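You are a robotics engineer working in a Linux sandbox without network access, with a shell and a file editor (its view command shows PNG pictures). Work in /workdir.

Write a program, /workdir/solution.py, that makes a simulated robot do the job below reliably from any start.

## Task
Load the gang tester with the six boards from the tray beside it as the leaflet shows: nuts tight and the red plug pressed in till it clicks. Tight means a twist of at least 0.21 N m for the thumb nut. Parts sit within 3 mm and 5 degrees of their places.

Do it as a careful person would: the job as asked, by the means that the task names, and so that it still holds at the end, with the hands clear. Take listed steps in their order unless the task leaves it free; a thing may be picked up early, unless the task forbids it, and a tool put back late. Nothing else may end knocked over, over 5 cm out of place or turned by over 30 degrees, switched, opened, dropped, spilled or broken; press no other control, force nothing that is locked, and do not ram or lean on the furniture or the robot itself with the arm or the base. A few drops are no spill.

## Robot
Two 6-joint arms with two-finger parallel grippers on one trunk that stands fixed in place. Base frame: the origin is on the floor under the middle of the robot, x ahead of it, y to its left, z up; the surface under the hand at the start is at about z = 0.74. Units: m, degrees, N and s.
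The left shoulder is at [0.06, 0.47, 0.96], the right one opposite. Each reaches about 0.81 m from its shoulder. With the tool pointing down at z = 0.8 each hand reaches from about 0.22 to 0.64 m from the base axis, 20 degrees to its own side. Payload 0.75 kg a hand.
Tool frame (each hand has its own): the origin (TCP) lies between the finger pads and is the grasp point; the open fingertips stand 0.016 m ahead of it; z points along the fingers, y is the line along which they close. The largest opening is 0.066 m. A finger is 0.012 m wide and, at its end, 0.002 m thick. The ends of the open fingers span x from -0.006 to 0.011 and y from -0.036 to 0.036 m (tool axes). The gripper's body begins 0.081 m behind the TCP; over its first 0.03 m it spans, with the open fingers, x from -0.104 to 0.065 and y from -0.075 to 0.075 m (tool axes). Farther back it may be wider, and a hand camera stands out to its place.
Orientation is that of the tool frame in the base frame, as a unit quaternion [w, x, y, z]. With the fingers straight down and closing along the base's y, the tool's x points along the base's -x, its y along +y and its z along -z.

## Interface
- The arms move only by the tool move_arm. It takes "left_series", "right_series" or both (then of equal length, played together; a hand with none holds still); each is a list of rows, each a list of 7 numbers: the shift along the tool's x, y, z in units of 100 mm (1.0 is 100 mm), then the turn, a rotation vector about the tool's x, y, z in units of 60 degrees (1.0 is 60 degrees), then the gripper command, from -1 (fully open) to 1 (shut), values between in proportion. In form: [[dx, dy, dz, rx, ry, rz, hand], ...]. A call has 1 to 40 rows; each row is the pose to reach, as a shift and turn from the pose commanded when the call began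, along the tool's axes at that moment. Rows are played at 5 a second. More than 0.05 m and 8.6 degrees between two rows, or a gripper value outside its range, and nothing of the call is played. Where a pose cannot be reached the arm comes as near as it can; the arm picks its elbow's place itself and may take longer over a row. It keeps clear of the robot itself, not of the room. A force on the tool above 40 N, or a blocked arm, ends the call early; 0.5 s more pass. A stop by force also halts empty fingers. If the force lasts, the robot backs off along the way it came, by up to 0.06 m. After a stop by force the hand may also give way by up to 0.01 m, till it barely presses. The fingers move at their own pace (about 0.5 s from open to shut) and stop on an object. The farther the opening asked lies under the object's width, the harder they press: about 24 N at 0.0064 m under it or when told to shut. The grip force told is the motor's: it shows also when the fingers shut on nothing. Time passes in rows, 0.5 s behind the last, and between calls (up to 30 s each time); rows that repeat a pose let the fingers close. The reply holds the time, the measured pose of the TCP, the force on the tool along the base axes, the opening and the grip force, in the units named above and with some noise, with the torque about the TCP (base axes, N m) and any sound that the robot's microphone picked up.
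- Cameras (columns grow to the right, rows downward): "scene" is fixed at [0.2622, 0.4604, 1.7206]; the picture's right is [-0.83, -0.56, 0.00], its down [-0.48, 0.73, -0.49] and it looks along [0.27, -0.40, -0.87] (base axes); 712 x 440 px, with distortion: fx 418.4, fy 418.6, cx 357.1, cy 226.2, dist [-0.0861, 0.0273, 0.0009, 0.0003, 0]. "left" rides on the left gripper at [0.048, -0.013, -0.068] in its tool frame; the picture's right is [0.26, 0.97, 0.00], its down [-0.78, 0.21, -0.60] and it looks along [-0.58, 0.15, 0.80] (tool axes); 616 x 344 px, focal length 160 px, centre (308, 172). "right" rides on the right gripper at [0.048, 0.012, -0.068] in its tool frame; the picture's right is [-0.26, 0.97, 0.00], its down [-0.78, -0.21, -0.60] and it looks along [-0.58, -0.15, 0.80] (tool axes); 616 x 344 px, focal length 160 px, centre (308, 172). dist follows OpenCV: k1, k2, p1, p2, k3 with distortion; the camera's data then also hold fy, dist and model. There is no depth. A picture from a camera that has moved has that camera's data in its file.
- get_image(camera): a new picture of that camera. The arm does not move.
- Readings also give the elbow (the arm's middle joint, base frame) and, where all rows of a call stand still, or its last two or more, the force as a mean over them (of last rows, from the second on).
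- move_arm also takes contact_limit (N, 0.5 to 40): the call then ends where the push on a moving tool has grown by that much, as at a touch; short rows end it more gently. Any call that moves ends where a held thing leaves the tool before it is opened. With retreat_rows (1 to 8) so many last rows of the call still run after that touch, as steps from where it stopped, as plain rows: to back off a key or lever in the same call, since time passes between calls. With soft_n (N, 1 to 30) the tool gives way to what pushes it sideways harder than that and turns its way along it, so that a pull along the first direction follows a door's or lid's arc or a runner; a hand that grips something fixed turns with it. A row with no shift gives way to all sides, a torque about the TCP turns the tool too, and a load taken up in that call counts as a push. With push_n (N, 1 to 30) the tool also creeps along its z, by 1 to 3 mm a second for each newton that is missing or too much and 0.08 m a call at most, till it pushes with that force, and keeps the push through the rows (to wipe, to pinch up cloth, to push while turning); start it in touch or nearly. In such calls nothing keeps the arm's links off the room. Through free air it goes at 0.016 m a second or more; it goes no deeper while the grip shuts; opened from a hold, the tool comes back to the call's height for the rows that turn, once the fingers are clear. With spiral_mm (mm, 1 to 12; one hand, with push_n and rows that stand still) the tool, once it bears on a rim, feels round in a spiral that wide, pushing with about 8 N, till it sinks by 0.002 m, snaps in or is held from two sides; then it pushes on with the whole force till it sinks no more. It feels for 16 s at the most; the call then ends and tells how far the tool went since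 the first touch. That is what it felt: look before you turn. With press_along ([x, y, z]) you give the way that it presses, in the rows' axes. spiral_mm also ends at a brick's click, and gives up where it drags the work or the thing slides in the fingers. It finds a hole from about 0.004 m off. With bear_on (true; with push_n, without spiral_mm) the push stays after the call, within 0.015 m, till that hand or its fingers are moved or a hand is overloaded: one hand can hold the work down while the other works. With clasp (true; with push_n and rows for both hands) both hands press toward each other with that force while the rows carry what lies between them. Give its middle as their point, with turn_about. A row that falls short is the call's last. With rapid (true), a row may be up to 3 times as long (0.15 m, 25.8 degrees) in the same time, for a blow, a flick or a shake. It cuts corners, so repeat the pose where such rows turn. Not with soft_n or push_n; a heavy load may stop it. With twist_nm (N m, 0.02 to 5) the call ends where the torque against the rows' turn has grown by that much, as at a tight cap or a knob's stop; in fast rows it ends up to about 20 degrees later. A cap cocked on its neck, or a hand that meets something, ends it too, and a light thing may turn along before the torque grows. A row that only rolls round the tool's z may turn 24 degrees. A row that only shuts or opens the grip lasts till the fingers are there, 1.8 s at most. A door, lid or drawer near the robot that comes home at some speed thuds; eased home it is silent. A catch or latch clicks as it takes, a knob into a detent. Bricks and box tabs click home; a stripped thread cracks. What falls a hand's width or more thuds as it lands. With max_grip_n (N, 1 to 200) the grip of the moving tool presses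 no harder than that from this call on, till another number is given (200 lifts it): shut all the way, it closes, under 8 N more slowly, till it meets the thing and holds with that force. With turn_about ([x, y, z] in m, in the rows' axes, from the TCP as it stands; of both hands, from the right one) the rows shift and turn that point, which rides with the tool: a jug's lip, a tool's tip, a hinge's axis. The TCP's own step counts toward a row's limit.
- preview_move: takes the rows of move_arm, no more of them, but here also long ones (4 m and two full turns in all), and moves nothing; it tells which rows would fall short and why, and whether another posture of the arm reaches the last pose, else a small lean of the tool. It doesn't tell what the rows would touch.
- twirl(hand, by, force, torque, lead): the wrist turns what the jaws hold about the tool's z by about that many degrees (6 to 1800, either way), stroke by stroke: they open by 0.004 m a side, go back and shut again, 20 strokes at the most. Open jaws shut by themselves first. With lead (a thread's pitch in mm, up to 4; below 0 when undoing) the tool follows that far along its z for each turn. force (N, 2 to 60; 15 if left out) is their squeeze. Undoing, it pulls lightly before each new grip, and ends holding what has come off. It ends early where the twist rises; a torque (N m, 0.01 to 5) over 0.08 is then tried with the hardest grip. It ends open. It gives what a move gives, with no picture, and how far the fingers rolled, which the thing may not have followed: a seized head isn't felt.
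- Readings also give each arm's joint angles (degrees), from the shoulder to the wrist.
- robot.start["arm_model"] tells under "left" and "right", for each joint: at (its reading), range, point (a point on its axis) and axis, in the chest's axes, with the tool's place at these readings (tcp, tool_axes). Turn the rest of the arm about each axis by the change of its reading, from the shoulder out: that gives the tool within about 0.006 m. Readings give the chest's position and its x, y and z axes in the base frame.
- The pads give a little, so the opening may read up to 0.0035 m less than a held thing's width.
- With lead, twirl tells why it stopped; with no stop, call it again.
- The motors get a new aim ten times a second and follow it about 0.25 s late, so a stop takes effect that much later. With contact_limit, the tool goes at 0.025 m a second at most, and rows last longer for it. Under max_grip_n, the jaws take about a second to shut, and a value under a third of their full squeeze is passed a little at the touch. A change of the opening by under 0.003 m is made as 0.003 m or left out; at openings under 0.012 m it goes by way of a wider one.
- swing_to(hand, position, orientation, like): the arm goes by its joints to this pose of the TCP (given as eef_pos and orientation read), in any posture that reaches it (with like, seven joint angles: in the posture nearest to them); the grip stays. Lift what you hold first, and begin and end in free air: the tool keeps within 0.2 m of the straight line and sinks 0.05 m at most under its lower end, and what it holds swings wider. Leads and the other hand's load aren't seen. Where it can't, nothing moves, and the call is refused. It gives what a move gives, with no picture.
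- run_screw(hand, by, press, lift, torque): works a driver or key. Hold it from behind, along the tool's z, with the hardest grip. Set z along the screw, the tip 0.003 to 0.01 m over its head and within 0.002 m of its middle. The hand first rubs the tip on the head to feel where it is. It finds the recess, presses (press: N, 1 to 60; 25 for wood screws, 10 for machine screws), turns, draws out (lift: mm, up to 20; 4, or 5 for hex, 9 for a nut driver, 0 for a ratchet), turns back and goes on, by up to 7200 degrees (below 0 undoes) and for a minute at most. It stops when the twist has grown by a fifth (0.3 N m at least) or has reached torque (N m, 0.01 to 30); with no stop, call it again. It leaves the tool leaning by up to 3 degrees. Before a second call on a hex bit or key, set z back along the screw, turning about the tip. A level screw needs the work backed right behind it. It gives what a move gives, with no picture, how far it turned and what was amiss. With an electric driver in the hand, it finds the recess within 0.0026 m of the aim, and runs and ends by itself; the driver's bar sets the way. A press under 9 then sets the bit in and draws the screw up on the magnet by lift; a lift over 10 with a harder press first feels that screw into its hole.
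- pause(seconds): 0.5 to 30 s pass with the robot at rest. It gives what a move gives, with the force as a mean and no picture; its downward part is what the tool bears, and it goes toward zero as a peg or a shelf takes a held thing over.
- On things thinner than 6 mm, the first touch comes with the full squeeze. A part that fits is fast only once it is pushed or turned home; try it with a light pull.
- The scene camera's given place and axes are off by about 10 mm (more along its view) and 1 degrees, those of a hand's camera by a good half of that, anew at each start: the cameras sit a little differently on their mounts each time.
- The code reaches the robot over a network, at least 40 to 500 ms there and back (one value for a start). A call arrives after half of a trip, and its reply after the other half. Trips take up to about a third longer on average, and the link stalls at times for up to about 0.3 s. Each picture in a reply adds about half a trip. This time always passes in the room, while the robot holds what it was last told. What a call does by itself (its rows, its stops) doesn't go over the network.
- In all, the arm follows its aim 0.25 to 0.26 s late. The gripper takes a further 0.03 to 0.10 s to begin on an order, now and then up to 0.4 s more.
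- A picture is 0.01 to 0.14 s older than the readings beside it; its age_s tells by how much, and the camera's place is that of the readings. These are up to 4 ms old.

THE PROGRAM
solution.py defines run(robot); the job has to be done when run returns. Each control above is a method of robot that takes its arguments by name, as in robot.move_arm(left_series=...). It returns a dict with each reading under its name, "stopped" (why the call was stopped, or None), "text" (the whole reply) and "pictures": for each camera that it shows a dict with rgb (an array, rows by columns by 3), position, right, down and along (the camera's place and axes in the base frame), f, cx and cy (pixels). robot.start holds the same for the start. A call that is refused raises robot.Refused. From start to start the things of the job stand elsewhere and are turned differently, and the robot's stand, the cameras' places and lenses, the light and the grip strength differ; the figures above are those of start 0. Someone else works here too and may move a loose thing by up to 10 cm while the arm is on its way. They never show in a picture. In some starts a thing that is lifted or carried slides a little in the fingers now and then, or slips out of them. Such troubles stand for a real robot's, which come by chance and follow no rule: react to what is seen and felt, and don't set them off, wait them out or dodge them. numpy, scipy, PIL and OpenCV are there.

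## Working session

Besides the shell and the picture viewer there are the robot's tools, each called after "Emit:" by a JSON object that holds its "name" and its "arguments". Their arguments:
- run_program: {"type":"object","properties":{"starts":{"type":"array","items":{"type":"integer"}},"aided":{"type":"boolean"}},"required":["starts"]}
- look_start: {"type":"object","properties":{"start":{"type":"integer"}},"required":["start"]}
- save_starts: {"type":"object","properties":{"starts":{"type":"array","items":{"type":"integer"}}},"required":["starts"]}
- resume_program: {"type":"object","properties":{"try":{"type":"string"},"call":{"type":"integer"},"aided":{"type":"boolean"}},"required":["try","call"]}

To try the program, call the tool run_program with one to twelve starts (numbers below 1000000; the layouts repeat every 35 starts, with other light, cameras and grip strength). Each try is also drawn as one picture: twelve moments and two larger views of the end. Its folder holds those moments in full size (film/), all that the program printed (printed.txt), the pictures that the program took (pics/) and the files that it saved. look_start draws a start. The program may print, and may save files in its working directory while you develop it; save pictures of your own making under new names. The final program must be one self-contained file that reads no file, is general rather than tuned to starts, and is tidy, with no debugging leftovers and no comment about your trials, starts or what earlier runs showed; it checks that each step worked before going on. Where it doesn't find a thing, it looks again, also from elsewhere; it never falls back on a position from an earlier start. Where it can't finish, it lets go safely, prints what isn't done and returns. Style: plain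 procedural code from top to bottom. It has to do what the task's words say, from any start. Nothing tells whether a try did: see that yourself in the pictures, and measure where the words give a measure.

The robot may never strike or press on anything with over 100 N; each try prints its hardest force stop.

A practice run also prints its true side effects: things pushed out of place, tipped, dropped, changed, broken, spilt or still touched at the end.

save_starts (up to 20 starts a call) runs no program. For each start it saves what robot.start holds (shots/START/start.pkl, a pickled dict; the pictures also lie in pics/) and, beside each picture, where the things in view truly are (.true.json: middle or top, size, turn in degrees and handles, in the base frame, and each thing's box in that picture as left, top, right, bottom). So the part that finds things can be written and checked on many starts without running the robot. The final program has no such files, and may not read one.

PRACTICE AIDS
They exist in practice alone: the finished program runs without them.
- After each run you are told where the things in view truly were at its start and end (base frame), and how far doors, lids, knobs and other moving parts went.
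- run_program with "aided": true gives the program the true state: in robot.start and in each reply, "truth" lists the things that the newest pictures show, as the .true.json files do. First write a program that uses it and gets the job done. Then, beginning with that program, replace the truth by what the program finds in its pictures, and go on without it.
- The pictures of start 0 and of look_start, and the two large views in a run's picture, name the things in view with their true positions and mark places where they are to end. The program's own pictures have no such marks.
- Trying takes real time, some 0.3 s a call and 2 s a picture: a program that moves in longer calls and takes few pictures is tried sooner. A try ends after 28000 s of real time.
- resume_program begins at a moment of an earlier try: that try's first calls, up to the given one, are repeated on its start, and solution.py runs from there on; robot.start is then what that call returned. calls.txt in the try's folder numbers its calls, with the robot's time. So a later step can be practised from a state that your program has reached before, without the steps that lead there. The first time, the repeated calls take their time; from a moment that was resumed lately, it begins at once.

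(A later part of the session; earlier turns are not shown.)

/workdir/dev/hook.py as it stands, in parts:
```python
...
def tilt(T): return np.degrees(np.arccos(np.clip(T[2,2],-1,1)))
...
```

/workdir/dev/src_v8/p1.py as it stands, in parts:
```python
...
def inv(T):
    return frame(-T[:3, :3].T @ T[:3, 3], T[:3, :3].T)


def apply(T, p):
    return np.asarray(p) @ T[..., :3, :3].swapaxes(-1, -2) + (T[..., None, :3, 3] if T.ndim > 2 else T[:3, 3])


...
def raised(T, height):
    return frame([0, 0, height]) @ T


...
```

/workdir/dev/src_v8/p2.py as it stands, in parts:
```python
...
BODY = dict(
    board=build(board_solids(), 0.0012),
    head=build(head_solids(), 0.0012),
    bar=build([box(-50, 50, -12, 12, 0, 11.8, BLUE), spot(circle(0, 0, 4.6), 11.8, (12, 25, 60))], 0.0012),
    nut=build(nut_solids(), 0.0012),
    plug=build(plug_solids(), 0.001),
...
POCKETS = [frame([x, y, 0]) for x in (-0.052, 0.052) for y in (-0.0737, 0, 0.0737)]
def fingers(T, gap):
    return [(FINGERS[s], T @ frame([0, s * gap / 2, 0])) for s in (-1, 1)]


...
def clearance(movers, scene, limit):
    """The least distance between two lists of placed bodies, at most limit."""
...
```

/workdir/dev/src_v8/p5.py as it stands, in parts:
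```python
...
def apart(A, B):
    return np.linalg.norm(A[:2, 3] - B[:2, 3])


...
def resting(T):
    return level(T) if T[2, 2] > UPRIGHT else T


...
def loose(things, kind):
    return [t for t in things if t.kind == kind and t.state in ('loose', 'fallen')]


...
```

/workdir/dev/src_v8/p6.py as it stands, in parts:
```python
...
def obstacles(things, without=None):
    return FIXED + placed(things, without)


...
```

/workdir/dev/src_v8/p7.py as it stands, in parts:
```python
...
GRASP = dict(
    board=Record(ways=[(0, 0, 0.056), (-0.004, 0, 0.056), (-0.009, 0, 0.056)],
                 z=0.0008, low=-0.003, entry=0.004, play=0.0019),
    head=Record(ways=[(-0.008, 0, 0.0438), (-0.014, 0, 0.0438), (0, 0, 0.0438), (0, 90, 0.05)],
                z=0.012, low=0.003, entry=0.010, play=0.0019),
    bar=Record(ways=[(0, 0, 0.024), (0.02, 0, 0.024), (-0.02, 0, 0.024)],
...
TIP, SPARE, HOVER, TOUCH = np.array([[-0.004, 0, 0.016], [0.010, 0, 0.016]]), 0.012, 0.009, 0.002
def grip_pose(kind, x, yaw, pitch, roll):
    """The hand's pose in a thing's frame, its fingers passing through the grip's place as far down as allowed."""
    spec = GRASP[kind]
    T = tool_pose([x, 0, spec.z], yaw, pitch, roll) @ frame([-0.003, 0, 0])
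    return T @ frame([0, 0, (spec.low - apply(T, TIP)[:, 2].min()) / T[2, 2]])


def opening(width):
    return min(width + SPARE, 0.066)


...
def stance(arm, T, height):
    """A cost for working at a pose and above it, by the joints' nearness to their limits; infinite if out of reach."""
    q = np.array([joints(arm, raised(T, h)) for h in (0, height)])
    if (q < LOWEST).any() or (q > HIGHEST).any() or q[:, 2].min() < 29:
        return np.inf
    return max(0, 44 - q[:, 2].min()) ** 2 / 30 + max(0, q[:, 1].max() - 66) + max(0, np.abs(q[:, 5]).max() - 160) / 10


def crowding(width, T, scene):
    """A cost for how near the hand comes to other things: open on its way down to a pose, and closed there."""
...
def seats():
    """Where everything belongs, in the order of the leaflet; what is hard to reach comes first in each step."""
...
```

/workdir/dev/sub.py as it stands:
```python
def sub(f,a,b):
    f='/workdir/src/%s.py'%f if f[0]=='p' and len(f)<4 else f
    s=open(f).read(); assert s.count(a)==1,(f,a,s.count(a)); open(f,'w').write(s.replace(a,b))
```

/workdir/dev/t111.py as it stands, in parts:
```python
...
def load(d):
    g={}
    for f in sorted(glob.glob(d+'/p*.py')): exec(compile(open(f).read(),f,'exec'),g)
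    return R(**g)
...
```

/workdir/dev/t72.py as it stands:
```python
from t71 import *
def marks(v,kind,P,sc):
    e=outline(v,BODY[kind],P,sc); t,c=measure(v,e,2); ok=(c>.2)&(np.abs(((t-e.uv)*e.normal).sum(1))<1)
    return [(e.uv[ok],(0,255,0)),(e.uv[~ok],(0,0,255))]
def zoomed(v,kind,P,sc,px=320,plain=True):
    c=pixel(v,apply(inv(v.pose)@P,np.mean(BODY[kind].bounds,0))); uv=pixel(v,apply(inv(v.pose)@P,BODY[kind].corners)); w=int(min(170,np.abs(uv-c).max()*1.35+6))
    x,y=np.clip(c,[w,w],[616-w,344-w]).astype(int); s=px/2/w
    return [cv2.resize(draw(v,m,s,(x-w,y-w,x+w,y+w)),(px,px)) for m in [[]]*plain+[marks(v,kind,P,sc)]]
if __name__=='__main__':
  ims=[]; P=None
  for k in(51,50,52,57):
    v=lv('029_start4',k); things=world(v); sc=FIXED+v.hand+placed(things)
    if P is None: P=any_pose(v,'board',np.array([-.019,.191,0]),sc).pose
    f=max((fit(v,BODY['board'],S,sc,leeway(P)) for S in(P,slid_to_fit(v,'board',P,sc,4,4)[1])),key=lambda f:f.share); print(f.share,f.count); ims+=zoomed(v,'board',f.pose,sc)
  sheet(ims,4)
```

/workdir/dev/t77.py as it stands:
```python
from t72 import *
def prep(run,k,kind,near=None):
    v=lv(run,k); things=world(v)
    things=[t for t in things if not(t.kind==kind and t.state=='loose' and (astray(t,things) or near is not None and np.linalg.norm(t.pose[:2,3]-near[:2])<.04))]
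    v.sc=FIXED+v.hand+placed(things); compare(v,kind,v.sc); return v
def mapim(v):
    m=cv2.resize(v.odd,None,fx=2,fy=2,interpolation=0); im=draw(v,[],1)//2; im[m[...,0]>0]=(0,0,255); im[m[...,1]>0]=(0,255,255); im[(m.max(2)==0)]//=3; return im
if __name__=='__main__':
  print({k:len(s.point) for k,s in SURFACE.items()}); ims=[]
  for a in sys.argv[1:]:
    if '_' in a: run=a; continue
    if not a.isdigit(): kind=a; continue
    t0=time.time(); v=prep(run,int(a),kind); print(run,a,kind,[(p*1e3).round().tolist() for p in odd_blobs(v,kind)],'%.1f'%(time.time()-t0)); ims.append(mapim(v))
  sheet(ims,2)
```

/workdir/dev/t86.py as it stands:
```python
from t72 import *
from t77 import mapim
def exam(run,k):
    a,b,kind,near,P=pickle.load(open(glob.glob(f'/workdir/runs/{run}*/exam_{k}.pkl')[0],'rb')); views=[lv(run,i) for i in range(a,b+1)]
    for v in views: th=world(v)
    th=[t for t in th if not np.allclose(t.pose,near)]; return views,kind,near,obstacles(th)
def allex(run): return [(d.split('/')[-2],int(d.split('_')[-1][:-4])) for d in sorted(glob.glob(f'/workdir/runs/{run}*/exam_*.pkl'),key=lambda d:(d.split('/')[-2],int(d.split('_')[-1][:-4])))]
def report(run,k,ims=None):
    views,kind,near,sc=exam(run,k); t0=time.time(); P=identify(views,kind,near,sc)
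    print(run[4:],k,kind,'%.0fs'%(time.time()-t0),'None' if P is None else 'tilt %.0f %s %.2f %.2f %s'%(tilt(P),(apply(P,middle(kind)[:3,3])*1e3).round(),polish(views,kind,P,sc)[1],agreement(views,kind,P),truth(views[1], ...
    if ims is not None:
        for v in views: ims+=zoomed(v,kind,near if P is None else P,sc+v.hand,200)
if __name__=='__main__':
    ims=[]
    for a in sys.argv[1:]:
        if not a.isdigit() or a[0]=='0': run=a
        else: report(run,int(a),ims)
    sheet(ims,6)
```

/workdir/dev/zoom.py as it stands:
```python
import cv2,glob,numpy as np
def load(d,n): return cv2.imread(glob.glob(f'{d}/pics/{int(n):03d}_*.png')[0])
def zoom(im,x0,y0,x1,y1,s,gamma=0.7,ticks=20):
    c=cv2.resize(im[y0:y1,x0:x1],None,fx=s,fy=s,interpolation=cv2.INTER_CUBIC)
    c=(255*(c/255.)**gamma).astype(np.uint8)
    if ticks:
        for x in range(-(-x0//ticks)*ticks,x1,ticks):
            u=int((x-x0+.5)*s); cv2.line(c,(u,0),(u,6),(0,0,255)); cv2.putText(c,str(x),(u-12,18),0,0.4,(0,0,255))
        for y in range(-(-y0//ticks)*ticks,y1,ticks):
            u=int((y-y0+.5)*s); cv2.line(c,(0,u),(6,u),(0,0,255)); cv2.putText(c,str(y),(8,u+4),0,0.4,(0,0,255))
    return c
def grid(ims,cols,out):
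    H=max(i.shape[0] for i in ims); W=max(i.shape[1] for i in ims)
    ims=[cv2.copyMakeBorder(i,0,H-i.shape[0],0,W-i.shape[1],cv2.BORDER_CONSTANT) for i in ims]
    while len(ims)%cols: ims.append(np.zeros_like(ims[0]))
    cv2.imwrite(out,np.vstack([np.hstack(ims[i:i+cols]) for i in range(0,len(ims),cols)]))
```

```bash
cd /workdir; cat dev/t112.py; cat dev/sub.py; cat dev/hook.py; ls; ls tries 2>/dev/null | tail -20
```

```text
from t86 import *
run,st=sys.argv[1],int(sys.argv[2])
A,th,_=pickle.load(open(f'/workdir/runs/{run}/state_{st}.pkl','rb')); arms=[Record(**a) for a in A]; kind,seat=seats()[st]
for t in th: print(t.kind,t.state,(t.pose[:3,3]*1e3).round(),'%.0f tilt %.0f'%(heading(t.pose),tilt(t.pose)),t.sure)
for t in loose(th,kind):
    print(astray(t,th),choose_grip(arms,[o for o in th if o is not t],kind,[(None,T) for T in free_spots(th,kind)],alike(kind,seat)).cost)
def sub(f,a,b):
    f='/workdir/src/%s.py'%f if f[0]=='p' and len(f)<4 else f
    s=open(f).read(); assert s.count(a)==1,(f,a,s.count(a)); open(f,'w').write(s.replace(a,b))


# ---- dev hooks
import pickle,time,copy,json,os,traceback
np.set_printoptions(linewidth=220,suppress=True,precision=1)
LOGF=open('log.txt','w'); NV=[0]; MM=np.array([1e3,1e3,1e3,1,1,1]); NOW=[0]; TRUTH=[None]; NC=[0]; TARGET=[np.eye(4)]
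def log(*a): print('%6.1f'%NOW[0],*a,file=LOGF,flush=True)
def six(T,A=np.eye(4)):
    return np.r_[(T[:3,3]-A[:3,3])*1e3,Rotation.from_matrix(T[:3,:3]@A[:3,:3].T).as_rotvec(degrees=True)]
def wrap(name):
    def deco(f):
        if name in globals():
            g=globals()[name]; globals()[name]=lambda *a,**k: f(g,*a,**k)
    return deco
class Spy:
    def __init__(s,r): s.r=r; s.start=r.start; s.Refused=r.Refused
    def __getattr__(s,n):
        f=getattr(s.r,n)
        def call(**k):
            NC[0]+=1
            try: out=f(**k)
            except s.Refused as e: log('REFUSED',n,e); raise
            NOW[0]=out.get('t',NOW[0])
            if n=='move_arm': MOVE[0]=out
            if out.get('truth'): TRUTH[0]=out['truth']
            txt=' '.join(l for l in out.get('text','').split('\n') if not l.startswith(('left_','right_','chest','t:')))
            if any('sound' in k or 'hear' in k for k in out): log('KEYS',[(k,out[k]) for k in out if 'sound' in k or 'hear' in k])
            if out.get('stopped') or any(w in out.get('text','') for w in('sound','click','thud','crack','short','heard')) or n not in('move_arm','get_image','swing_to'): log('TEXT',n,'|',txt[:400])
            return out
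        return call
NAMES=dict(board='board',head='head',bar='bar',nut='nut',plug='plug')
def true_of(kind,P):
    tr=TRUTH[0]
    if not tr: return ''
    tr=tr['things'] if isinstance(tr,dict) else tr
    c=[(np.array(t['centre'])-[.5585,-.0298,.74],t) for t in tr if NAMES[kind] in t['name']]
    if not c: return ''
    p,t=min(c,key=lambda c:np.linalg.norm(c[0]-P[:3,3]))
    return 'TRUE %s y%d t%d'%((p*1e3).round(1),t['yaw'],t['tilt']) if np.linalg.norm(p-P[:3,3])<.04 else 'TRUE far'
@wrap('slide')
def _(g,arm,T,*a,**k):
    A=locate(arm); g(arm,T,*a,**k); log('  slide',arm.name[0],'by',six(T,A)[:3],'err',six(locate(arm),T),'F',arm.force)
@wrap('travel')
def _(g,arm,things,q,*a,**k):
    t0=time.process_time(); g(arm,things,q,*a,**k); T=locate(arm,q); log('  travel',arm.name[0],(T[:3,3]*1e3).round(),'err',six(locate(arm),T),'q',arm.q.round(),'cpu %.1f'%(time.process_time()-t0))
@wrap('set_fingers')
def _(g,arm,gap,**k):
    A=locate(arm); g(arm,gap,**k); log('  fingers %.0f ->%.1f'%(gap*1e3,arm.gap*1e3),'moved',six(locate(arm),A)[:3],'F',arm.force)
@wrap('look')
def _(g,arm,things):
    A=locate(arm); v=g(arm,things); NV[0]+=1; arm.innov=six(locate(arm),A); arm.placed=v.placed
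    if not arm.load: log('  look',NV[0],'call',NC[0],v.placed,arm.innov[:3])
    os.makedirs('views',exist_ok=True)
    pickle.dump(dict(rgb=np.clip(v.rgb,0,255).astype(np.uint8),pose=v.pose,T=locate(arm),gap=float(arm.gap),held=arm.held,load=arm.load and arm.load.kind,name=arm.name,q=arm.q,truth=TRUTH[0],
                     things=[(t.kind,t.state,t.pose) for t in things if t.state!='held']),open('views/%d.pkl'%NV[0],'wb'))
    return v
@wrap('check_load')
def _(g,arm,things):
    H=arm.held; P=g(arm,things); f=FOUND[0]
    log('  load v%d'%NV[0],'+' if arm.placed else '-','%.2f/%d'%(f.share,f.count),'slip',(between(H,arm.held)*MM)[[0,2,4]],'off',six(P,TARGET[0]),'up %.1f'%(1e3*standing_off(arm.load.kind,P,TARGET[0])),'Fz %.0f'%arm.force[2],true_of(arm.load.kind,P)); return P
@wrap('release')
def _(g,arm,things,*a):
    t=arm.load
    try: return g(arm,things,*a)
    finally: f=FOUND[0]; log('RELEASED',t.kind,'%.2f/%d'%(f.share,f.count),six(t.pose,a[0]),'up %.1f'%(1e3*standing_off(t.kind,t.pose,a[0])),true_of(t.kind,t.pose))
FOUND=[None]
for _n in('fit_load','inspect'):
    @wrap(_n)
    def _(g,*a): FOUND[0]=g(*a); return FOUND[0]
@wrap('identify')
def _(g,views,kind,near,scene):
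    t0=time.process_time(); P=g(views,kind,near,scene); w=[unit(v.pose[:3,3]-near[:3,3]) for v in views]
    pickle.dump((NV[0]-len(views)+1,NV[0],kind,near,P),open('exam_%d.pkl'%NV[0],'wb'))
    log('EXAM v%d'%NV[0],kind,six(near)[:3].round(),'apart',[round(np.degrees(np.arccos(np.clip(w[i]@w[i-1],-1,1)))) for i in range(len(w))],None if P is None else ((apply(P,middle(kind)[:3,3])*1e3).round(),'tilt %.0f'%tilt(P),'%.2f %.2f'%(polish(views,kind,P,scene)[1],agreement(views,kind,P))),true_of(kind,near if P is None else P),'cpu %.1f'%(time.process_time()-t0)); return P
@wrap('follow')
def _(g,things,view,thing):
    P=thing.pose; g(things,view,thing); log('  follow v%d'%NV[0],thing.view is view,six(thing.pose,P),'%.2f'%agreement([view],thing.kind,thing.pose))
@wrap('odd_blobs')
def _(g,view,kind):
    r=g(view,kind); log('  blobs',kind,[(p*1e3).round().tolist() for p in r]); return r
@wrap('drag')
def _(g,arm,things,move):
    g(arm,things,move); log('RESULT drag')
@wrap('survey')
def _(g,*a): log('SURVEY'); return g(*a)
@wrap('update_all')
def _(g,things,view):
    old={id(t):t.pose for t in things}; keep=list(things); t0=time.process_time(); g(things,view)
    log('  update',''.join('%s%d '%(k,len(loose(things,k))) for k in LOOKS),'new',[(t.kind,six(t.pose)[[0,1,2,5]].round().tolist()) for t in things if id(t) not in old and t.kind!='tray' and NV[0]],'gone',[t.kind for t in keep if t.merit==0],'cpu %.1f'%(time.process_time()-t0))
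def desc(o):
    if o is None or o.cost==np.inf: return None
    if o.width<0: return 'DRAG %s c%.1f from %s by %s'%(o.arm.name[0],o.cost,six(o.source)[:3].round(),(o.shift*1e3).round())
    if o.target is None: return 'RIGHT %s c%.1f from %s tilt %.0f hand %.0f camup %.1f w%.0f'%(o.arm.name[0],o.cost,six(o.source)[:3].round(),tilt(o.source),180-tilt(o.source@o.G),(o.source@o.G)[2,0],o.width*1e3)
    z=o.G[:3,2]; return '%s c%.1f p%.0f %s from %s to %s'%(o.arm.name[0],o.cost,np.degrees(np.arctan2(z[0],-z[2])),'flip' if o.G[1,1]<0 else '',six(o.source)[[0,1,2,5]].round(),six(o.target)[[0,1,2,5]].round())
@wrap('plan')
def _(g,arms,things,kind,*a):
    t0=time.process_time(); o=g(arms,things,kind,*a); log('PLAN',kind,desc(o),'call',NC[0],'cpu %.1f'%(time.process_time()-t0))
    if o and getattr(o,'target',None) is not None: TARGET[0]=o.target
    return o
def tilt(T): return np.degrees(np.arccos(np.clip(T[2,2],-1,1)))
@wrap('laying')
def _(g,arm,things):
    t0=time.process_time(); P=g(arm,things); TARGET[0]=P; log('LAYING',six(P)[:3].round(),'tilt %.0f hand %.0f'%(tilt(P),180-tilt(P@inv(arm.held))),'cpu %.1f'%(time.process_time()-t0)); return P
@wrap('recover')
def _(g,*a,**k):
    log('TROUBLE',traceback.format_exc().strip().split('\n')[-1]); return g(*a,**k)
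def save_state(arms,things,tag):
    ts=[Record(**{**vars(t),'view':None}) for t in things]
    pickle.dump(([{**{k:v for k,v in vars(a).items() if k!='robot'},'load':next((c for c,t in zip(ts,things) if t is a.load),None)} for a in arms],ts,NC[0]),open('state_%s.pkl'%tag,'wb')); log('STATE',tag,'call',NC[0],'cpu %.0f real %.0f'%(time.process_time(),time.time()-T0))
def load_state(robot,path):
    A,things,NC[0]=pickle.load(open(path,'rb')); [vars(t).setdefault('sure',True) for t in things]; return [Record(robot=robot,**{'heard':'',**a}) for a in A],things
T0=time.time()
job=run
SEAT=[0]
@wrap('install')
def _(g,arms,things,kind,seat):
    k=[i for i,(a,b) in enumerate(seats()) if np.allclose(b,seat)][0]
    if k==0: log([(t.kind,six(t.pose)[[0,1,2,5]].round().tolist()) for t in things])
    save_state(arms,things,k); return g(arms,things,kind,seat)
@wrap('check_seats')
def _(g,arms,things):
    r=g(arms,things); log('RESULT check_seats',r,[(t.kind,six(t.pose)[:3].round().tolist()) for t in things if t.state=='loose' and not t.sure]); return r
@wrap('gauge')
def _(g,arm,things,nut):
    z=nut.pose[2,3]; r=g(arm,things,nut); log('  gauge %.1f -> %.1f'%(z*1e3,nut.pose[2,3]*1e3),r,true_of('nut',nut.pose)); return r
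@wrap('swing')
def _(g,arm,centre,last,**k):
    first=facing(arm); st=''
    try: g(arm,centre,last,**k)
    except Trouble as t: st='STALL'; raise
    finally:
        if k: log('  swing %.0f>%.0f at %.0f %s gap %.1f Tz %.2f'%(first,last,facing(arm),st or 'free',arm.gap*1e3,MOVE[0][arm.name+'_torque'][2]),'F',arm.force,'err',six(locate(arm),frame(centre,rz(facing(arm)))@TURNING)[:3])
MOVE=[None]
@wrap('tighten')
def _(g,arm,things,nut):
    r=g(arm,things,nut); log('RESULT tighten',arm.name,r,'%.1f'%(nut.pose[2,3]*1e3)); return r
@wrap('press_home')
def _(g,arm):
    r=g(arm); log('RESULT press',r,arm.heard,'F',arm.force); return r
def main(robot): job(robot)
def find_state(robot,pattern):
    import glob
    c=[]
    for f in glob.glob('/workdir/runs/%s/state_*.pkl'%pattern):
        A,things,n=pickle.load(open(f,'rb'))
        c.append((sum(np.abs(forward(a['side'],a['q'])[:3,3]-robot.start[a['name']+'_eef_pos']).sum() for a in A),f))
    log('RESUME',min(c)); return min(c)[1]
def resume(pattern):
    global main
    def main(robot):
        global prepare,seats
        path=find_state(robot,pattern); arms,things=load_state(robot,path); first=int(path.split('_')[-1][:-4]); NOW[0]=robot.start['t']
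        if not any(t.kind=='leaflet' for t in things): things.append(fixture('leaflet',pickle.load(open('/workdir/dev/leaflets.pkl','rb'))[path.split('/')[-2]]))
        prepare=lambda robot:(arms,things)
        job(robot)
def run(robot):
    robot=Spy(robot)
    try: main(robot)
    except Exception: log(traceback.format_exc()); print(traceback.format_exc()[-400:])
class Stop(BaseException): pass
LIMIT=[1e9]
_call=Spy.__getattr__
def _ga(s,n):
    if NOW[0]>LIMIT[0]: log('LIMIT'); raise Stop
    return _call(s,n)
Spy.__getattr__=_ga
_run=run
def run(robot):
    try: _run(robot)
    except Stop: pass
__pycache__
dev
mk.sh
pics
runs
shots
solution.py
src
start0
v
```

```bash
cd /workdir; cat dev/chaos2.py dev/ex18.py; cat dev/core.py; cat dev/js.sh dev/sl.sh
```

```text
CH=Record(armed=False,n=0,p=1.0,most=99,route=False,span=(.35,.98),rng=np.random.default_rng(int(time.time()*1e3)%100000+os.getpid()))
@wrap('approach')
def _(g,arm,things,target):
    CH.armed=CH.route and CH.n<CH.most and CH.rng.random()<CH.p; CH.route=False
    try: g(arm,things,target)
    finally: CH.armed=False
@wrap('pick')
def _(g,arm,things,move):
    g(arm,things,move); CH.route=move.target is not None
@wrap('send')
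def _(g,arm,aims,**k):
    if not(CH.armed and arm.load and len(aims)>5): return g(arm,aims,**k)
    CH.armed=False; CH.n+=1; n=min(int(CH.rng.uniform(*CH.span)*(len(aims)-2))+1,len(aims)-3); some=aims[:n+3][:40]; n=len(some)-3; gap=arm.gap
    rows=[[*(between(arm.aim,aim)/[.1,.1,.1,60,60,60]).tolist(),1. if i<n else float(np.clip(1-(gap+.008)/.033,-1,1))] for i,aim in enumerate(some)]
    note(arm,arm.robot.move_arm(**{arm.name+'_series':rows})); arm.aim=some[-1]; P=locate(arm)@arm.held; arm.grip=1.; g(arm,[arm.aim]*3); anchor(arm)
    log('DROP',CH.n,arm.load.kind,'at',six(P)[:3].round(),'tilt %.0f'%tilt(P)); raise Trouble('the held thing left the tool')
_fasten=fasten
def fasten(arms,things,nut):
    if abs(nut.pose[1,3])<.01 and CH.rng.random()<.4: _fasten(arms,things,nut)
STEAL=[CH.rng.random()<.4]; CH.span=(.05,.8)
@wrap('install')
def _(g,arms,things,kind,seat):
    CH.n=0; CH.most=1; CH.p=dict(board=.06,head=.1,bar=.6,nut=.45,plug=.4)[kind]; r=g(arms,things,kind,seat); log('RESULT installed',kind)
    if STEAL[0] and kind=='head' and vacant(things)[0][0]=='bar':
        STEAL[0]=False; CH.most=0; t=[t for t in things if t.kind=='head'][CH.rng.integers(6)]; P=t.pose; t.state='loose'
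        m=choose_grip(arms,[o for o in things if o is not t],'head',[(t,P)],[raised(T,0) for T in free_spots(things,'head')][:24])
        if m.cost<np.inf: carry_out(arms,things,m,P); log('RESULT stolen',six(P)[:3],six(t.pose)[:3])
        t.pose,t.state,t.sure,t.merit=P,'set',True,1
        if not any(o is t for o in things): things.append(t)
    return r
LIMIT[0]=3600
import sys,pickle,json,glob,os,time
sys.path.insert(0,'/workdir/dev')
from zoom import *
for _f in sorted(glob.glob('/workdir/src/p*.py')): exec(compile(open(_f).read(),_f,'exec'))
np.set_printoptions(linewidth=200,suppress=True,precision=2)
def draw(view,items,s=2,crop=None,gamma=.7):
    im=cv2.resize(np.clip(view.rgb,0,255).astype(np.uint8)[...,::-1],None,fx=s,fy=s,interpolation=cv2.INTER_CUBIC); im=(255*(im/255.)**gamma).astype(np.uint8)
    for uv,c in items:
        for u in uv: cv2.circle(im,tuple(np.round((u+.5)*s*8-4).astype(int).tolist()),7,c,-1,cv2.LINE_AA,3)
    if crop: im=im[int(crop[1]*s):int(crop[3]*s),int(crop[0]*s):int(crop[2]*s)]
    return im
def picpose(p): return frame(p['position'],Rotation.from_matrix(np.array([p['right'],p['down'],p['along']]).T).as_matrix())
def read_pose(r,h): return frame(r[h+'_eef_pos'],Rotation.from_quat(np.roll(r[h+'_orientation'],-1)).as_matrix())
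def mkview(rgb,pose): return Record(rgb=rgb.astype(np.float32),pose=pose,f=159.5,centre=np.array([307.5,171.5]),slopes={})
SIDE={'left':-1,'right':1}
def ortho(view,T,z,x0,x1,y0,y1,res=.0005,gamma=.6,tick=.02):
    xs=np.arange(x1,x0,-res); ys=np.arange(y1,y0,-res); X,Y=np.meshgrid(xs,ys,indexing='ij')
    uv=pixel(view,apply(inv(view.pose)@T,np.c_[X.ravel(),Y.ravel(),np.full(X.size,z)])).reshape(*X.shape,2).astype(np.float32)
    im=cv2.remap(view.rgb,uv[...,0],uv[...,1],cv2.INTER_CUBIC); im=(255*(np.clip(im,0,255)/255)**gamma).astype(np.uint8)[...,::-1].copy()
    for x in np.arange(np.ceil(x0/tick),x1/tick)*tick:
        u=int((x1-x)/res); cv2.line(im,(0,u),(8,u),(0,0,255)); cv2.putText(im,'%d'%round(x*1e3),(10,u+4),0,.35,(0,0,255))
    for y in np.arange(np.ceil(y0/tick),y1/tick)*tick:
        u=int((y1-y)/res); cv2.line(im,(u,0),(u,8),(0,0,255)); cv2.putText(im,'%d'%round(y*1e3),(u-10,20),0,.35,(0,0,255))
    return im
def truths(n):
    th=json.load(open(f'shots/{n}/pics/000_scene.true.json'))['things']; return th
def lv(run,k):
    d=pickle.load(open(glob.glob(f'/workdir/runs/{run}*/views/{k}.pkl')[0],'rb')); v=mkview(d['rgb'],d['pose']); v.d=Record(**d); return v
#!/bin/sh
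# js.sh run [width]: compact recovery log
grep -E "PLAN|DROP|EXAM|LAYING|TROUBLE|RESULT|RELEASED|Error" /workdir/runs/$1*/log.txt | grep -v "TROUBLE.*Trouble: the held" | sed -e 's/  */ /g' -e 's/\[ /[/g' -e 's/\. / /g' -e 's/\.\]/]/g' -e 's/\.0\([],]\)/\1/g' -e 's/<run_path>.Trouble: //' -e 's/ cpu.*//' -e 's/ call [0-9]*//' -e 's/^ *\([0-9]*\)\.[0-9]/\1/' -e 's/TROUBLE/!/' -e "s/[',()]//g" | cut -c1-${2:-100}
#!/bin/sh
# compact log view: sl.sh run from to
sed -n "$2,$3p" /workdir/runs/$1*/log.txt | sed -e 's/  */ /g' -e 's/\[ /[/g' -e 's/ \]/]/g' -e 's/\. / /g' -e 's/\.\]/]/g' | cut -c1-${4:-170}
```

```bash
cd /workdir/dev; python t112.py 036_start40 3; cd ..; grep -n "STATE 3\|STATE 4" runs/036_start40/log.txt; awk '/STATE 3 /,/STATE 4 /' runs/036_start40/log.txt | grep -E "PLAN|update|SURVEY|TROUBLE|EXAM|RESULT" | cut -c1-200 | head -30
```

```text
leaflet fixed [176. -24.  -0.] 0 tilt 0 True
stand fixed [-574.   32. -739.] 1 tilt 0 True
board set [-66.   0.  56.] 180 tilt 0 True
board set [66.  0. 56.] 0 tilt 0 True
board loose [-27. 412.  34.] 3 tilt 0 True
board loose [-130.  258.   36.] 1 tilt 0 True
board loose [-25. 262.  35.] 1 tilt 0 True
head loose [-208. -180.    0.] 32 tilt 1 True
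bar loose [ 122. -288.   -1.] 12 tilt 0 True
bar loose [ 162. -352.   -2.] 170 tilt 0 True
bar loose [  94. -233.   -0.] -9 tilt 0 True
nut loose [ 128. -477.   -1.] 3 tilt 0 True
head loose [ -26. -229.   -2.] 14 tilt 0 True
nut loose [  22. -295.   -2.] -5 tilt 0 True
head loose [ -44. -300.   -1.] 1 tilt 0 True
head loose [-126. -285.   -0.] 28 tilt 1 True
head loose [-101. -380.   -1.] 20 tilt 1 True
head loose [ -22. -389.    0.] -2 tilt 0 True
nut loose [  49. -392.    0.] -14 tilt 0 True
plug loose [ -26. -509.   -2.] 172 tilt 0 True
board set [66. 82. 56.] 0 tilt 0 True
tray fixed [-79. 336.   1.] 1 tilt 0 False
False 2.5193544841472812
False 2.5193544841472812
False 2.5193544841472812
190: 491.6 STATE 3 call 240 cpu 174 real 852
244: 619.4 STATE 4 call 292 cpu 220 real 995
 491.6 PLAN board None call 240 cpu 17.3
 491.6 SURVEY
 491.6   update board0 head6 bar1 nut3 plug1  new [('nut', [46.0, -360.0, -1.0, 8.0])] gone ['bar', 'bar', 'nut'] cpu 2.2
 535.0 EXAM v66 board [82. 21. 66.] apart [68, 37, 97] None TRUE [65.5 -0.2 57. ] y-90 t0 cpu 5.8
 550.5   update board2 head6 bar2 nut3 plug1  new [('board', [-129.0, 257.0, 37.0, 1.0]), ('board', [-26.0, 260.0, 37.0, 1.0]), ('bar', [123.0, -287.0, -1.0, 12.0]), ('nut', [49.0, -390.0, -0.0, 6.0])
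 559.0   update board2 head6 bar2 nut3 plug1  new [] gone [] cpu 0.7
 567.1   update board2 head6 bar2 nut3 plug1  new [] gone [] cpu 2.7
 576.3   update board3 head6 bar3 nut3 plug1  new [('board', [-29.0, 408.0, 37.0, 2.0]), ('bar', [161.0, -348.0, -1.0, -9.0])] gone [] cpu 4.3
 576.3 SURVEY
 584.4 RESULT check_seats True [('nut', [49.0, -393.0, -1.0])]
 584.4 PLAN board l c2.8 p-12  from [-29. 408.  37.   2.] to [-66.  82.  56. 180.] call 270 cpu 0.6
 593.9   update board3 head6 bar3 nut3 plug1  new [] gone [] cpu 0.6
 619.4 RESULT installed board
```

```bash
cd /workdir/dev; cat > t113.py <<'E'
from t86 import *
run,st=sys.argv[1],int(sys.argv[2])
A,th,_=pickle.load(open(f'/workdir/runs/{run}/state_{st}.pkl','rb')); arms=[Record(**a) for a in A]; kind,seat=seats()[st]
tray=[t for t in th if t.kind=='tray'][0]; print(tray.pose[:3,3]*1e3, tilt(tray.pose))
for t in loose(th,kind):
    print('board',t.pose[:3,3]*1e3,tilt(t.pose),[ (apply(inv(tray.pose@p),t.pose[:3,3])*1e3).round(1) for p in POCKETS if apart(tray.pose@p,t.pose)<.02])
    for arm in arms[:1]:
      for x,yaw,width in GRASP['board'].ways[:1]:
        for pitch in (-24,-12,0,12):
          for roll in (0,180):
            G=grip_pose(kind,x,yaw,pitch,roll); S=resting(t.pose); T=raised(S@G,TOUCH)
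            sc=obstacles(th,t)
            print('  ',pitch,roll,'stance %.1f'%stance(arm,S@G,.02),'crowd %.1f'%crowding(width,T,sc),'target %.1f'%stance(arm,seat@G,.013),[(k,round(1e3*clearance(fingers(T,opening(width)),[o],.008),1),round(1e3*clearance(fingers(T,width),[o],.008),1)) for k,o in enumerate(sc) if clearance(fingers(T,opening(width))+fingers(T,width),[o],.008)<.003])
E
python t113.py 036_start40 3
```

```text
[-78.66 335.84   0.79] 0.0
board [-26.78 411.79  34.11] 0.11014495279103871 [array([ 1.5,  1.1, 33.3])]
   -24 0 stance 0.0 crowd inf target 0.0 [(22, np.float64(-2.6), np.float64(0.4))]
   -24 180 stance 0.8 crowd inf target 0.0 [(22, np.float64(-2.2), np.float64(0.6))]
   -12 0 stance 0.0 crowd inf target 0.0 [(22, np.float64(-1.1), np.float64(2.7))]
   -12 180 stance 0.7 crowd inf target 0.0 [(22, np.float64(-0.9), np.float64(1.4))]
   0 0 stance 0.0 crowd inf target inf [(22, np.float64(-0.2), np.float64(3.3))]
   0 180 stance 0.5 crowd inf target inf [(22, np.float64(-0.1), np.float64(2.5))]
   12 0 stance 0.0 crowd inf target inf [(22, np.float64(-0.3), np.float64(3.5))]
   12 180 stance 0.1 crowd inf target inf [(22, np.float64(-0.5), np.float64(3.5))]
board [-129.98  258.29   35.66] 0.23781653946494585 [array([-1. , -2.7, 34.9])]
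   -24 0 stance 0.0 crowd inf target 0.0 [(22, np.float64(-2.9), np.float64(0.6))]
   -24 180 stance 0.0 crowd inf target 0.0 [(22, np.float64(-2.1), np.float64(1.4))]
   -12 0 stance 0.0 crowd inf target 0.0 [(22, np.float64(-1.4), np.float64(2.5))]
   -12 180 stance 0.0 crowd inf target 0.0 [(22, np.float64(-1.1), np.float64(2.9))]
   0 0 stance 0.0 crowd inf target inf [(22, np.float64(-0.6), np.float64(3.4))]
   0 180 stance 0.0 crowd inf target inf [(22, np.float64(-0.6), np.float64(3.3))]
   12 0 stance 0.0 crowd inf target inf [(22, np.float64(-1.1), np.float64(2.9))]
   12 180 stance 0.0 crowd inf target inf [(22, np.float64(-1.3), np.float64(2.5))]
board [-24.54 261.76  34.71] 0.17476147887438462 [array([ 0.5, -1.6, 33.9])]
   -24 0 stance inf crowd inf target 0.0 [(22, np.float64(-2.3), np.float64(0.9))]
   -24 180 stance inf crowd inf target 0.0 [(22, np.float64(-1.9), np.float64(1.7))]
   -12 0 stance 0.1 crowd inf target 0.0 [(22, np.float64(-0.9), np.float64(2.7))]
   -12 180 stance 0.0 crowd inf target 0.0 [(22, np.float64(-0.7), np.float64(2.6))]
   0 0 stance 0.0 crowd inf target inf [(22, np.float64(-0.1), np.float64(3.9))]
   0 180 stance 0.0 crowd inf target inf [(22, np.float64(-0.1), np.float64(3.9))]
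   12 0 stance 0.0 crowd inf target inf [(22, np.float64(-0.6), np.float64(2.6))]
   12 180 stance 0.0 crowd inf target inf [(22, np.float64(-0.9), np.float64(2.7))]
```

```bash
cd /workdir; grep -c "no room to take a board" runs/03*/log.txt | grep -v ":0"; grep -c "PLAN board None" runs/03*/log.txt runs/02*/log.txt | grep -v ":0"; ls runs | tail -40 | tr '\n' ' '; cat > dev/t114.py <<'E'
from t86 import *
import glob
for f in sorted(glob.glob('/workdir/runs/03[3-6]*/state_[0-5].pkl')):
    A,th,_=pickle.load(open(f,'rb')); tr=[t for t in th if t.kind=='tray']
    if not tr: continue
    tray=tr[0]; out=[]
    for t in loose(th,'board'):
        o=[(p[1,3],apply(inv(tray.pose@p),t.pose[:3,3])*1e3) for p in POCKETS if apart(tray.pose@p,t.pose)<.02]
        if not o or o[0][0]==0: continue
        T=raised(resting(t.pose)@grip_pose('board',0,0,-12,0),TOUCH)
        out.append('%.1f(%.1f,%.1f)'%(1e3*clearance(fingers(T,.066),[(BODY['tray'],tray.pose)],.008),o[0][1][1]*np.sign(o[0][0]),o[0][1][2]-36))
    print(f.split('/')[-2][:12],f[-5],*out)
E
cd dev; python t114.py | awk 'NR%3==1' | head -50
```

```text
runs/036_start38/log.txt:1
runs/036_start40/log.txt:1
runs/036_start43/log.txt:1
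runs/025_start5/log.txt:8
runs/026_start11/log.txt:1
runs/029_start10/log.txt:12
runs/029_start13/log.txt:1
runs/029_start3/log.txt:8
runs/029_start4/log.txt:3
runs/029_start9/log.txt:12
029_start3 029_start4 029_start9 030_start1 031_start0 031_start11 031_start16 031_start5 031_start7 031_start8 032_start0 032_start5 032_start7 032_start8 033_start12 033_start13 033_start14 033_start17 033_start4 033_start9 034_start18 034_start19 034_start20 034_start21 035_start18 035_start19 035_start20 035_start21 035_start22 035_start23 035_start24 035_start37 036_start38 036_start40 036_start41 036_start42 036_start43 036_start45 036_start46 036_start50 033_start12 0 1.3(-0.2,0.6) 1.5(-0.4,-0.3) 1.7(-0.7,-0.0) 1.3(-0.3,-0.3)
033_start12 3 1.9(-1.4,-0.8) -0.4(1.1,-1.8) 1.3(-0.5,-0.8)
033_start13 0 1.4(0.2,0.7) 1.0(0.1,-0.3) 2.1(-0.9,0.2) 1.5(-0.6,-0.4)
033_start13 3 0.8(0.1,-0.7) 1.1(-0.0,-0.2) 1.9(-0.7,0.0)
033_start14 0 1.5(-0.3,0.4) 1.7(-0.6,-0.2) 1.5(-0.3,-0.0) 0.9(0.2,-0.5)
033_start14 3 2.2(-1.2,0.1) 2.1(-1.3,-0.2) 1.1(-0.0,0.0)
033_start17 0 1.3(0.1,0.6) 1.3(-0.1,0.1) 1.9(-0.8,0.5) 1.6(-0.5,-0.2)
033_start17 3 -0.2(1.8,-0.3) 1.8(-1.0,-0.3) 1.4(-0.6,-0.6)
033_start4 0 1.9(-0.9,-0.4) 1.7(-0.5,0.5) 1.9(-0.7,0.3) 1.2(-0.1,-0.3)
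033_start4 3 1.2(-2.1,-3.6) 0.0(-0.9,-4.3) -1.3(1.0,-3.5)
033_start9 0 1.1(0.0,0.0) 1.0(0.1,-0.4) 1.2(-0.2,-0.6) 1.1(-0.3,-0.8)
033_start9 3 1.3(-0.2,-0.6) 2.9(-1.9,0.3) 1.1(-0.0,-0.3)
035_start18 0 1.1(-0.0,-0.1) 1.3(-0.1,0.0) 1.9(-0.7,-0.3) 1.5(-0.5,-0.3)
035_start18 3 1.1(-0.0,0.0) 1.7(-0.6,-0.0) 1.3(-0.2,-0.3)
035_start19 0 1.1(0.0,0.0) 1.0(0.1,-0.3) 2.6(-1.4,0.1) 2.5(-1.6,-0.1)
035_start19 3 2.0(-1.4,-0.7) 1.4(-1.3,-1.9) 0.7(0.4,-0.2)
035_start20 0 2.0(0.0,1.5) 1.7(-0.5,0.2) 2.8(-1.7,1.9) 1.9(-0.9,0.5)
035_start20 3 1.6(-0.7,-0.4) 0.5(0.1,-1.5) 0.7(-0.1,-1.3)
035_start21 0 0.8(0.4,0.1) 1.3(0.6,0.9) 1.6(-0.7,-0.4) 2.3(-1.1,0.2)
035_start21 3 1.5(-0.5,-0.2) 1.6(-0.5,0.1) 0.9(0.2,0.1)
035_start22 0 1.5(-0.4,0.4) 1.6(-0.4,-0.1) 1.5(-0.3,-0.0) 1.2(-0.1,-0.4)
035_start22 3 2.1(-1.1,-0.1) 2.1(-1.2,-0.1) 0.7(0.3,-0.9)
035_start23 0 1.1(0.0,0.0) 1.3(0.3,0.8) 2.3(-1.2,0.3) 2.6(-1.4,0.7)
035_start23 3 2.3(-1.2,1.4) 0.7(0.5,-0.2) 1.9(-0.3,1.2)
035_start24 0 0.8(0.3,-0.6) 1.1(-0.0,0.0) 1.3(-0.3,-0.5) 1.0(-0.3,-1.0)
035_start24 3 1.1(0.0,0.0) 1.5(-0.7,-0.6) 0.9(-0.1,-0.7)
035_start37 0 1.1(0.0,0.0) 1.2(-0.2,-0.3) 2.3(-1.0,0.2) 1.6(-0.7,-0.4)
035_start37 3 1.4(-0.4,-0.4) 2.0(-1.4,-1.0) -0.3(1.0,-2.0)
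036_start38 0 1.6(-0.7,-0.6) 1.6(-0.6,-0.3) 1.4(-0.4,-0.4) 1.3(-0.2,-0.5)
036_start38 3 1.7(-0.7,-0.2) 1.4(-0.2,-0.1) 1.0(-0.1,-0.9)
036_start40 0 1.4(-0.3,0.6) 1.6(-0.5,0.2) 1.8(-0.6,0.2) 1.5(-0.3,0.0)
036_start40 3 -1.1(1.1,-2.7) -1.4(2.7,-1.1) -0.9(1.6,-2.1)
036_start41 0 1.5(0.4,1.0) 1.3(-0.1,0.1) 2.2(-1.1,0.7) 2.0(-0.9,0.5)
036_start41 3 2.1(-2.6,-1.6) 1.9(-0.9,0.3) 2.3(-1.3,0.2)
036_start42 0 1.8(0.2,1.2) 1.8(0.1,1.2) 1.9(-0.7,0.7) 2.0(-0.8,0.6)
036_start42 3 1.1(-0.0,0.0) -1.7(2.1,-2.9) 0.3(0.3,-1.6)
036_start43 0 1.1(1.7,2.3) 1.3(1.7,3.2) 3.7(-2.6,2.6) 3.9(-2.7,3.0)
036_start43 3 2.1(-1.2,-0.4) 2.8(-1.8,0.6) 1.0(0.1,0.1)
036_start45 0 0.8(1.1,0.9) 0.6(1.2,0.6) 3.1(-1.9,1.4) 2.9(-1.7,0.9)
036_start45 3 1.2(-0.2,-0.5) 1.5(-0.4,0.0) 1.4(-0.4,-0.3)
036_start46 0 1.7(-0.6,-0.1) 1.8(-0.1,1.1) 2.2(-1.1,0.1) 2.7(-1.6,0.8)
036_start46 3 1.4(-2.2,-3.2) 0.4(-1.1,-3.4) -1.0(0.8,-3.8)
036_start50 0 3.3(-2.3,0.6) 0.8(0.4,0.0) 1.7(1.2,2.2) 2.7(-1.3,2.0)
036_start50 3 1.6(-0.2,0.9) 1.7(-0.5,0.1) 1.1(-0.0,0.0)
```

```bash
cd /workdir; grep "no room to take" runs/03*/log.txt | cut -c1-120; for r in 38 43; do grep -B6 -A8 "PLAN board None" runs/036_start$r/log.txt | grep -E "PLAN|EXAM|STATE|DROP|TROUBLE|RESULT" | cut -c1-170; echo; done
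```

```text
runs/032_start7/log.txt: 525.9 TROUBLE <run_path>.Trouble: no room to take a plug
runs/034_start21/log.txt: 581.4 TROUBLE <run_path>.Trouble: no room to take a head
runs/036_start38/log.txt: 492.8 TROUBLE <run_path>.Trouble: no room to take a board

 455.9 RESULT installed board
 455.9 STATE 5 call 220 cpu 164 real 791
 455.9 PLAN board None call 220 cpu 6.0
```

```bash
cd /workdir; grep -n -B14 -A22 "no room to take a board" runs/036_start38/log.txt | grep -E "PLAN|EXAM|STATE|DROP|TROUBLE|RESULT|look|update" | cut -c1-170; cd dev; python t113.py 036_start43 5 | cut -c1-150
```

```text
157- 463.5   look 53 call 207 True [-0.5  0.3  0.9]
158- 463.5 EXAM v53 board [-178.  154.    7.] apart [49, 65, 107] (array([-176.,  152.,    6.]), 'tilt 174', '0.60 0.66') TRUE [-175.5  152.8    5. ] y-15 t174 cpu 5.1
160- 463.5   look 54 call 208 True [-0.4  0.5 -1. ]
162- 475.8   look 55 call 211 True [ 0.5 -0.5  0.3]
163- 475.8 RESULT check_seats True []
164- 475.8 PLAN board RIGHT r c21.3 from [-176.  152.    8.] tilt 174 hand 49 camup 0.8 w56 call 211 cpu 0.2
167- 492.8   look 56 call 217 False [0. 0. 0.]
168- 492.8   update board2 head6 bar3 nut3 plug1  new [] gone [] cpu 0.1
170: 492.8 TROUBLE <run_path>.Trouble: no room to take a board
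173- 497.3   look 57 call 220 False [0. 0. 0.]
174- 497.3   update board2 head6 bar3 nut3 plug1  new [] gone [] cpu 0.4
176- 510.8   look 58 call 224 False [0. 0. 0.]
178- 517.3   look 59 call 227 True [ 0.1 -0.6 -0.4]
181- 529.7   look 60 call 232 False [0. 0. 0.]
182- 529.7 EXAM v60 board [-175.  155.    9.] apart [68, 49, 111] (array([-175.,  153.,    7.]), 'tilt 175', '0.75 0.65') TRUE [-175.5  152.8    5. ] y-15 t174 cpu 3.9
184- 529.7   look 61 call 233 False [0. 0. 0.]
186- 541.4   look 62 call 236 True [ 0.  -0.3  0. ]
187- 541.4 RESULT check_seats True []
188- 541.4 PLAN board RIGHT l c22.3 from [-175.  153.    9.] tilt 175 hand 43 camup 0.7 w56 call 236 cpu 0.2
190- 548.6   look 63 call 239 False [0. 0. 0.]
191- 548.6   update board2 head6 bar3 nut3 plug1  new [] gone [] cpu 0.3
[-13.43 354.65  -0.42] 0.0
board [ 31.92 433.34  35.86] 0.5541454229555441 [array([-2.4,  2.4, 36.3])]
   -24 0 stance inf crowd inf target inf [(21, np.float64(-1.8), np.float64(1.6))]
   -24 180 stance inf crowd inf target inf [(21, np.float64(-1.4), np.float64(1.7))]
   -12 0 stance 0.0 crowd inf target inf [(21, np.float64(-0.4), np.float64(3.5))]
   -12 180 stance 0.9 crowd inf target inf [(21, np.float64(-0.2), np.float64(3.6))]
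   0 0 stance 0.0 crowd inf target inf [(21, np.float64(0.3), np.float64(3.1))]
   0 180 stance 0.8 crowd inf target inf [(21, np.float64(0.3), np.float64(3.6))]
   12 0 stance 0.0 crowd inf target inf [(21, np.float64(-0.1), np.float64(2.7))]
   12 180 stance 0.5 crowd inf target inf [(21, np.float64(-0.4), np.float64(3.5))]
```

```bash
cd /workdir; cat dev/t86.py; cat dev/t87.py; grep EXAM runs/036_start43/log.txt | cut -c1-140 | tail -22
```

```text
from t72 import *
from t77 import mapim
def exam(run,k):
    a,b,kind,near,P=pickle.load(open(glob.glob(f'/workdir/runs/{run}*/exam_{k}.pkl')[0],'rb')); views=[lv(run,i) for i in range(a,b+1)]
    for v in views: th=world(v)
    th=[t for t in th if not np.allclose(t.pose,near)]; return views,kind,near,obstacles(th)
def allex(run): return [(d.split('/')[-2],int(d.split('_')[-1][:-4])) for d in sorted(glob.glob(f'/workdir/runs/{run}*/exam_*.pkl'),key=lambda d:(d.split('/')[-2],int(d.split('_')[-1][:-4])))]
def report(run,k,ims=None):
    views,kind,near,sc=exam(run,k); t0=time.time(); P=identify(views,kind,near,sc)
    print(run[4:],k,kind,'%.0fs'%(time.time()-t0),'None' if P is None else 'tilt %.0f %s %.2f %.2f %s'%(tilt(P),(apply(P,middle(kind)[:3,3])*1e3).round(),polish(views,kind,P,sc)[1],agreement(views,kind,P),truth(views[1],kind,P)),flush=True)
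    if ims is not None:
        for v in views: ims+=zoomed(v,kind,near if P is None else P,sc+v.hand,200)
if __name__=='__main__':
    ims=[]
    for a in sys.argv[1:]:
        if not a.isdigit() or a[0]=='0': run=a
        else: report(run,int(a),ims)
    sheet(ims,6)
from t86 import *
import multiprocessing as mp
cv2.setNumThreads(1)
def go(x): report(*x)
with mp.Pool(2) as p: p.map(go,[x for r in sys.argv[1:] for x in allex(r)],1)
 403.4 EXAM v51 board [-273.   17.    4.] apart [48, 66, 54] (array([-273.,   17.,    7.]), 'tilt 1', '0.90 0.63') TRUE [-273.5   17.8    5.
 681.0 EXAM v102 head [ -27. -307.   -2.] apart [63, 71, 104] (array([ -26., -307.,   12.]), 'tilt 1', '0.82 0.80') TRUE [ -27.5 -307.2   11
 919.6 EXAM v137 head [-322. -126.   -4.] apart [68, 73, 54] None TRUE [-323.5 -115.2   22. ] y30 t90 cpu 4.7
1015.5 EXAM v154 head [-323. -124.   -4.] apart [54, 72, 51] (array([-324., -116.,   24.]), 'tilt 88', '0.70 0.12') TRUE [-323.5 -115.2   22
1063.9 EXAM v162 head [-340. -127.   23.] apart [73, 80, 59] None TRUE [-338.5 -114.2   22. ] y35 t90 cpu 5.0
1088.6 EXAM v165 head [-327. -115.   -3.] apart [67, 72, 55] None TRUE [-338.5 -114.2   22. ] y35 t90 cpu 5.5
1263.1 EXAM v195 head [-329. -119.   -4.] apart [69, 73, 54] None TRUE [-338.5 -114.2   22. ] y35 t90 cpu 5.0
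1356.5 EXAM v214 head [-330. -121.   -4.] apart [65, 71, 55] None TRUE [-338.5 -114.2   22. ] y35 t90 cpu 5.6
1514.4 EXAM v243 head [-330. -120.   -4.] apart [68, 72, 55] None TRUE [-338.5 -114.2   22. ] y35 t90 cpu 5.5
```

```bash
cd /workdir/dev; python - <<'E'
from sub import sub
sub('p5f',"unknown = np.array([body is BODY['leaflet'] or body is BODY['stand'] for body, _ in scene] + [True])[owner]","unknown = np.array([body is BODY['leaflet'] for body, _ in scene] + [True])[owner]")
E
python t86.py 036_start43 137 154 162 165 195
```

```text
start43 137 head 4s tilt 91 [-323. -116.   24.] 0.70 0.19 TRUE off [ 0. -1.  2.] t90
start43 154 head 4s tilt 89 [-324. -116.   24.] 0.70 0.55 TRUE off [-0. -1.  2.] t90
start43 162 head 4s tilt 89 [-340. -114.   24.] 0.75 0.14 TRUE off [-1.  0.  2.] t90
start43 165 head 4s None
start43 195 head 4s None
```

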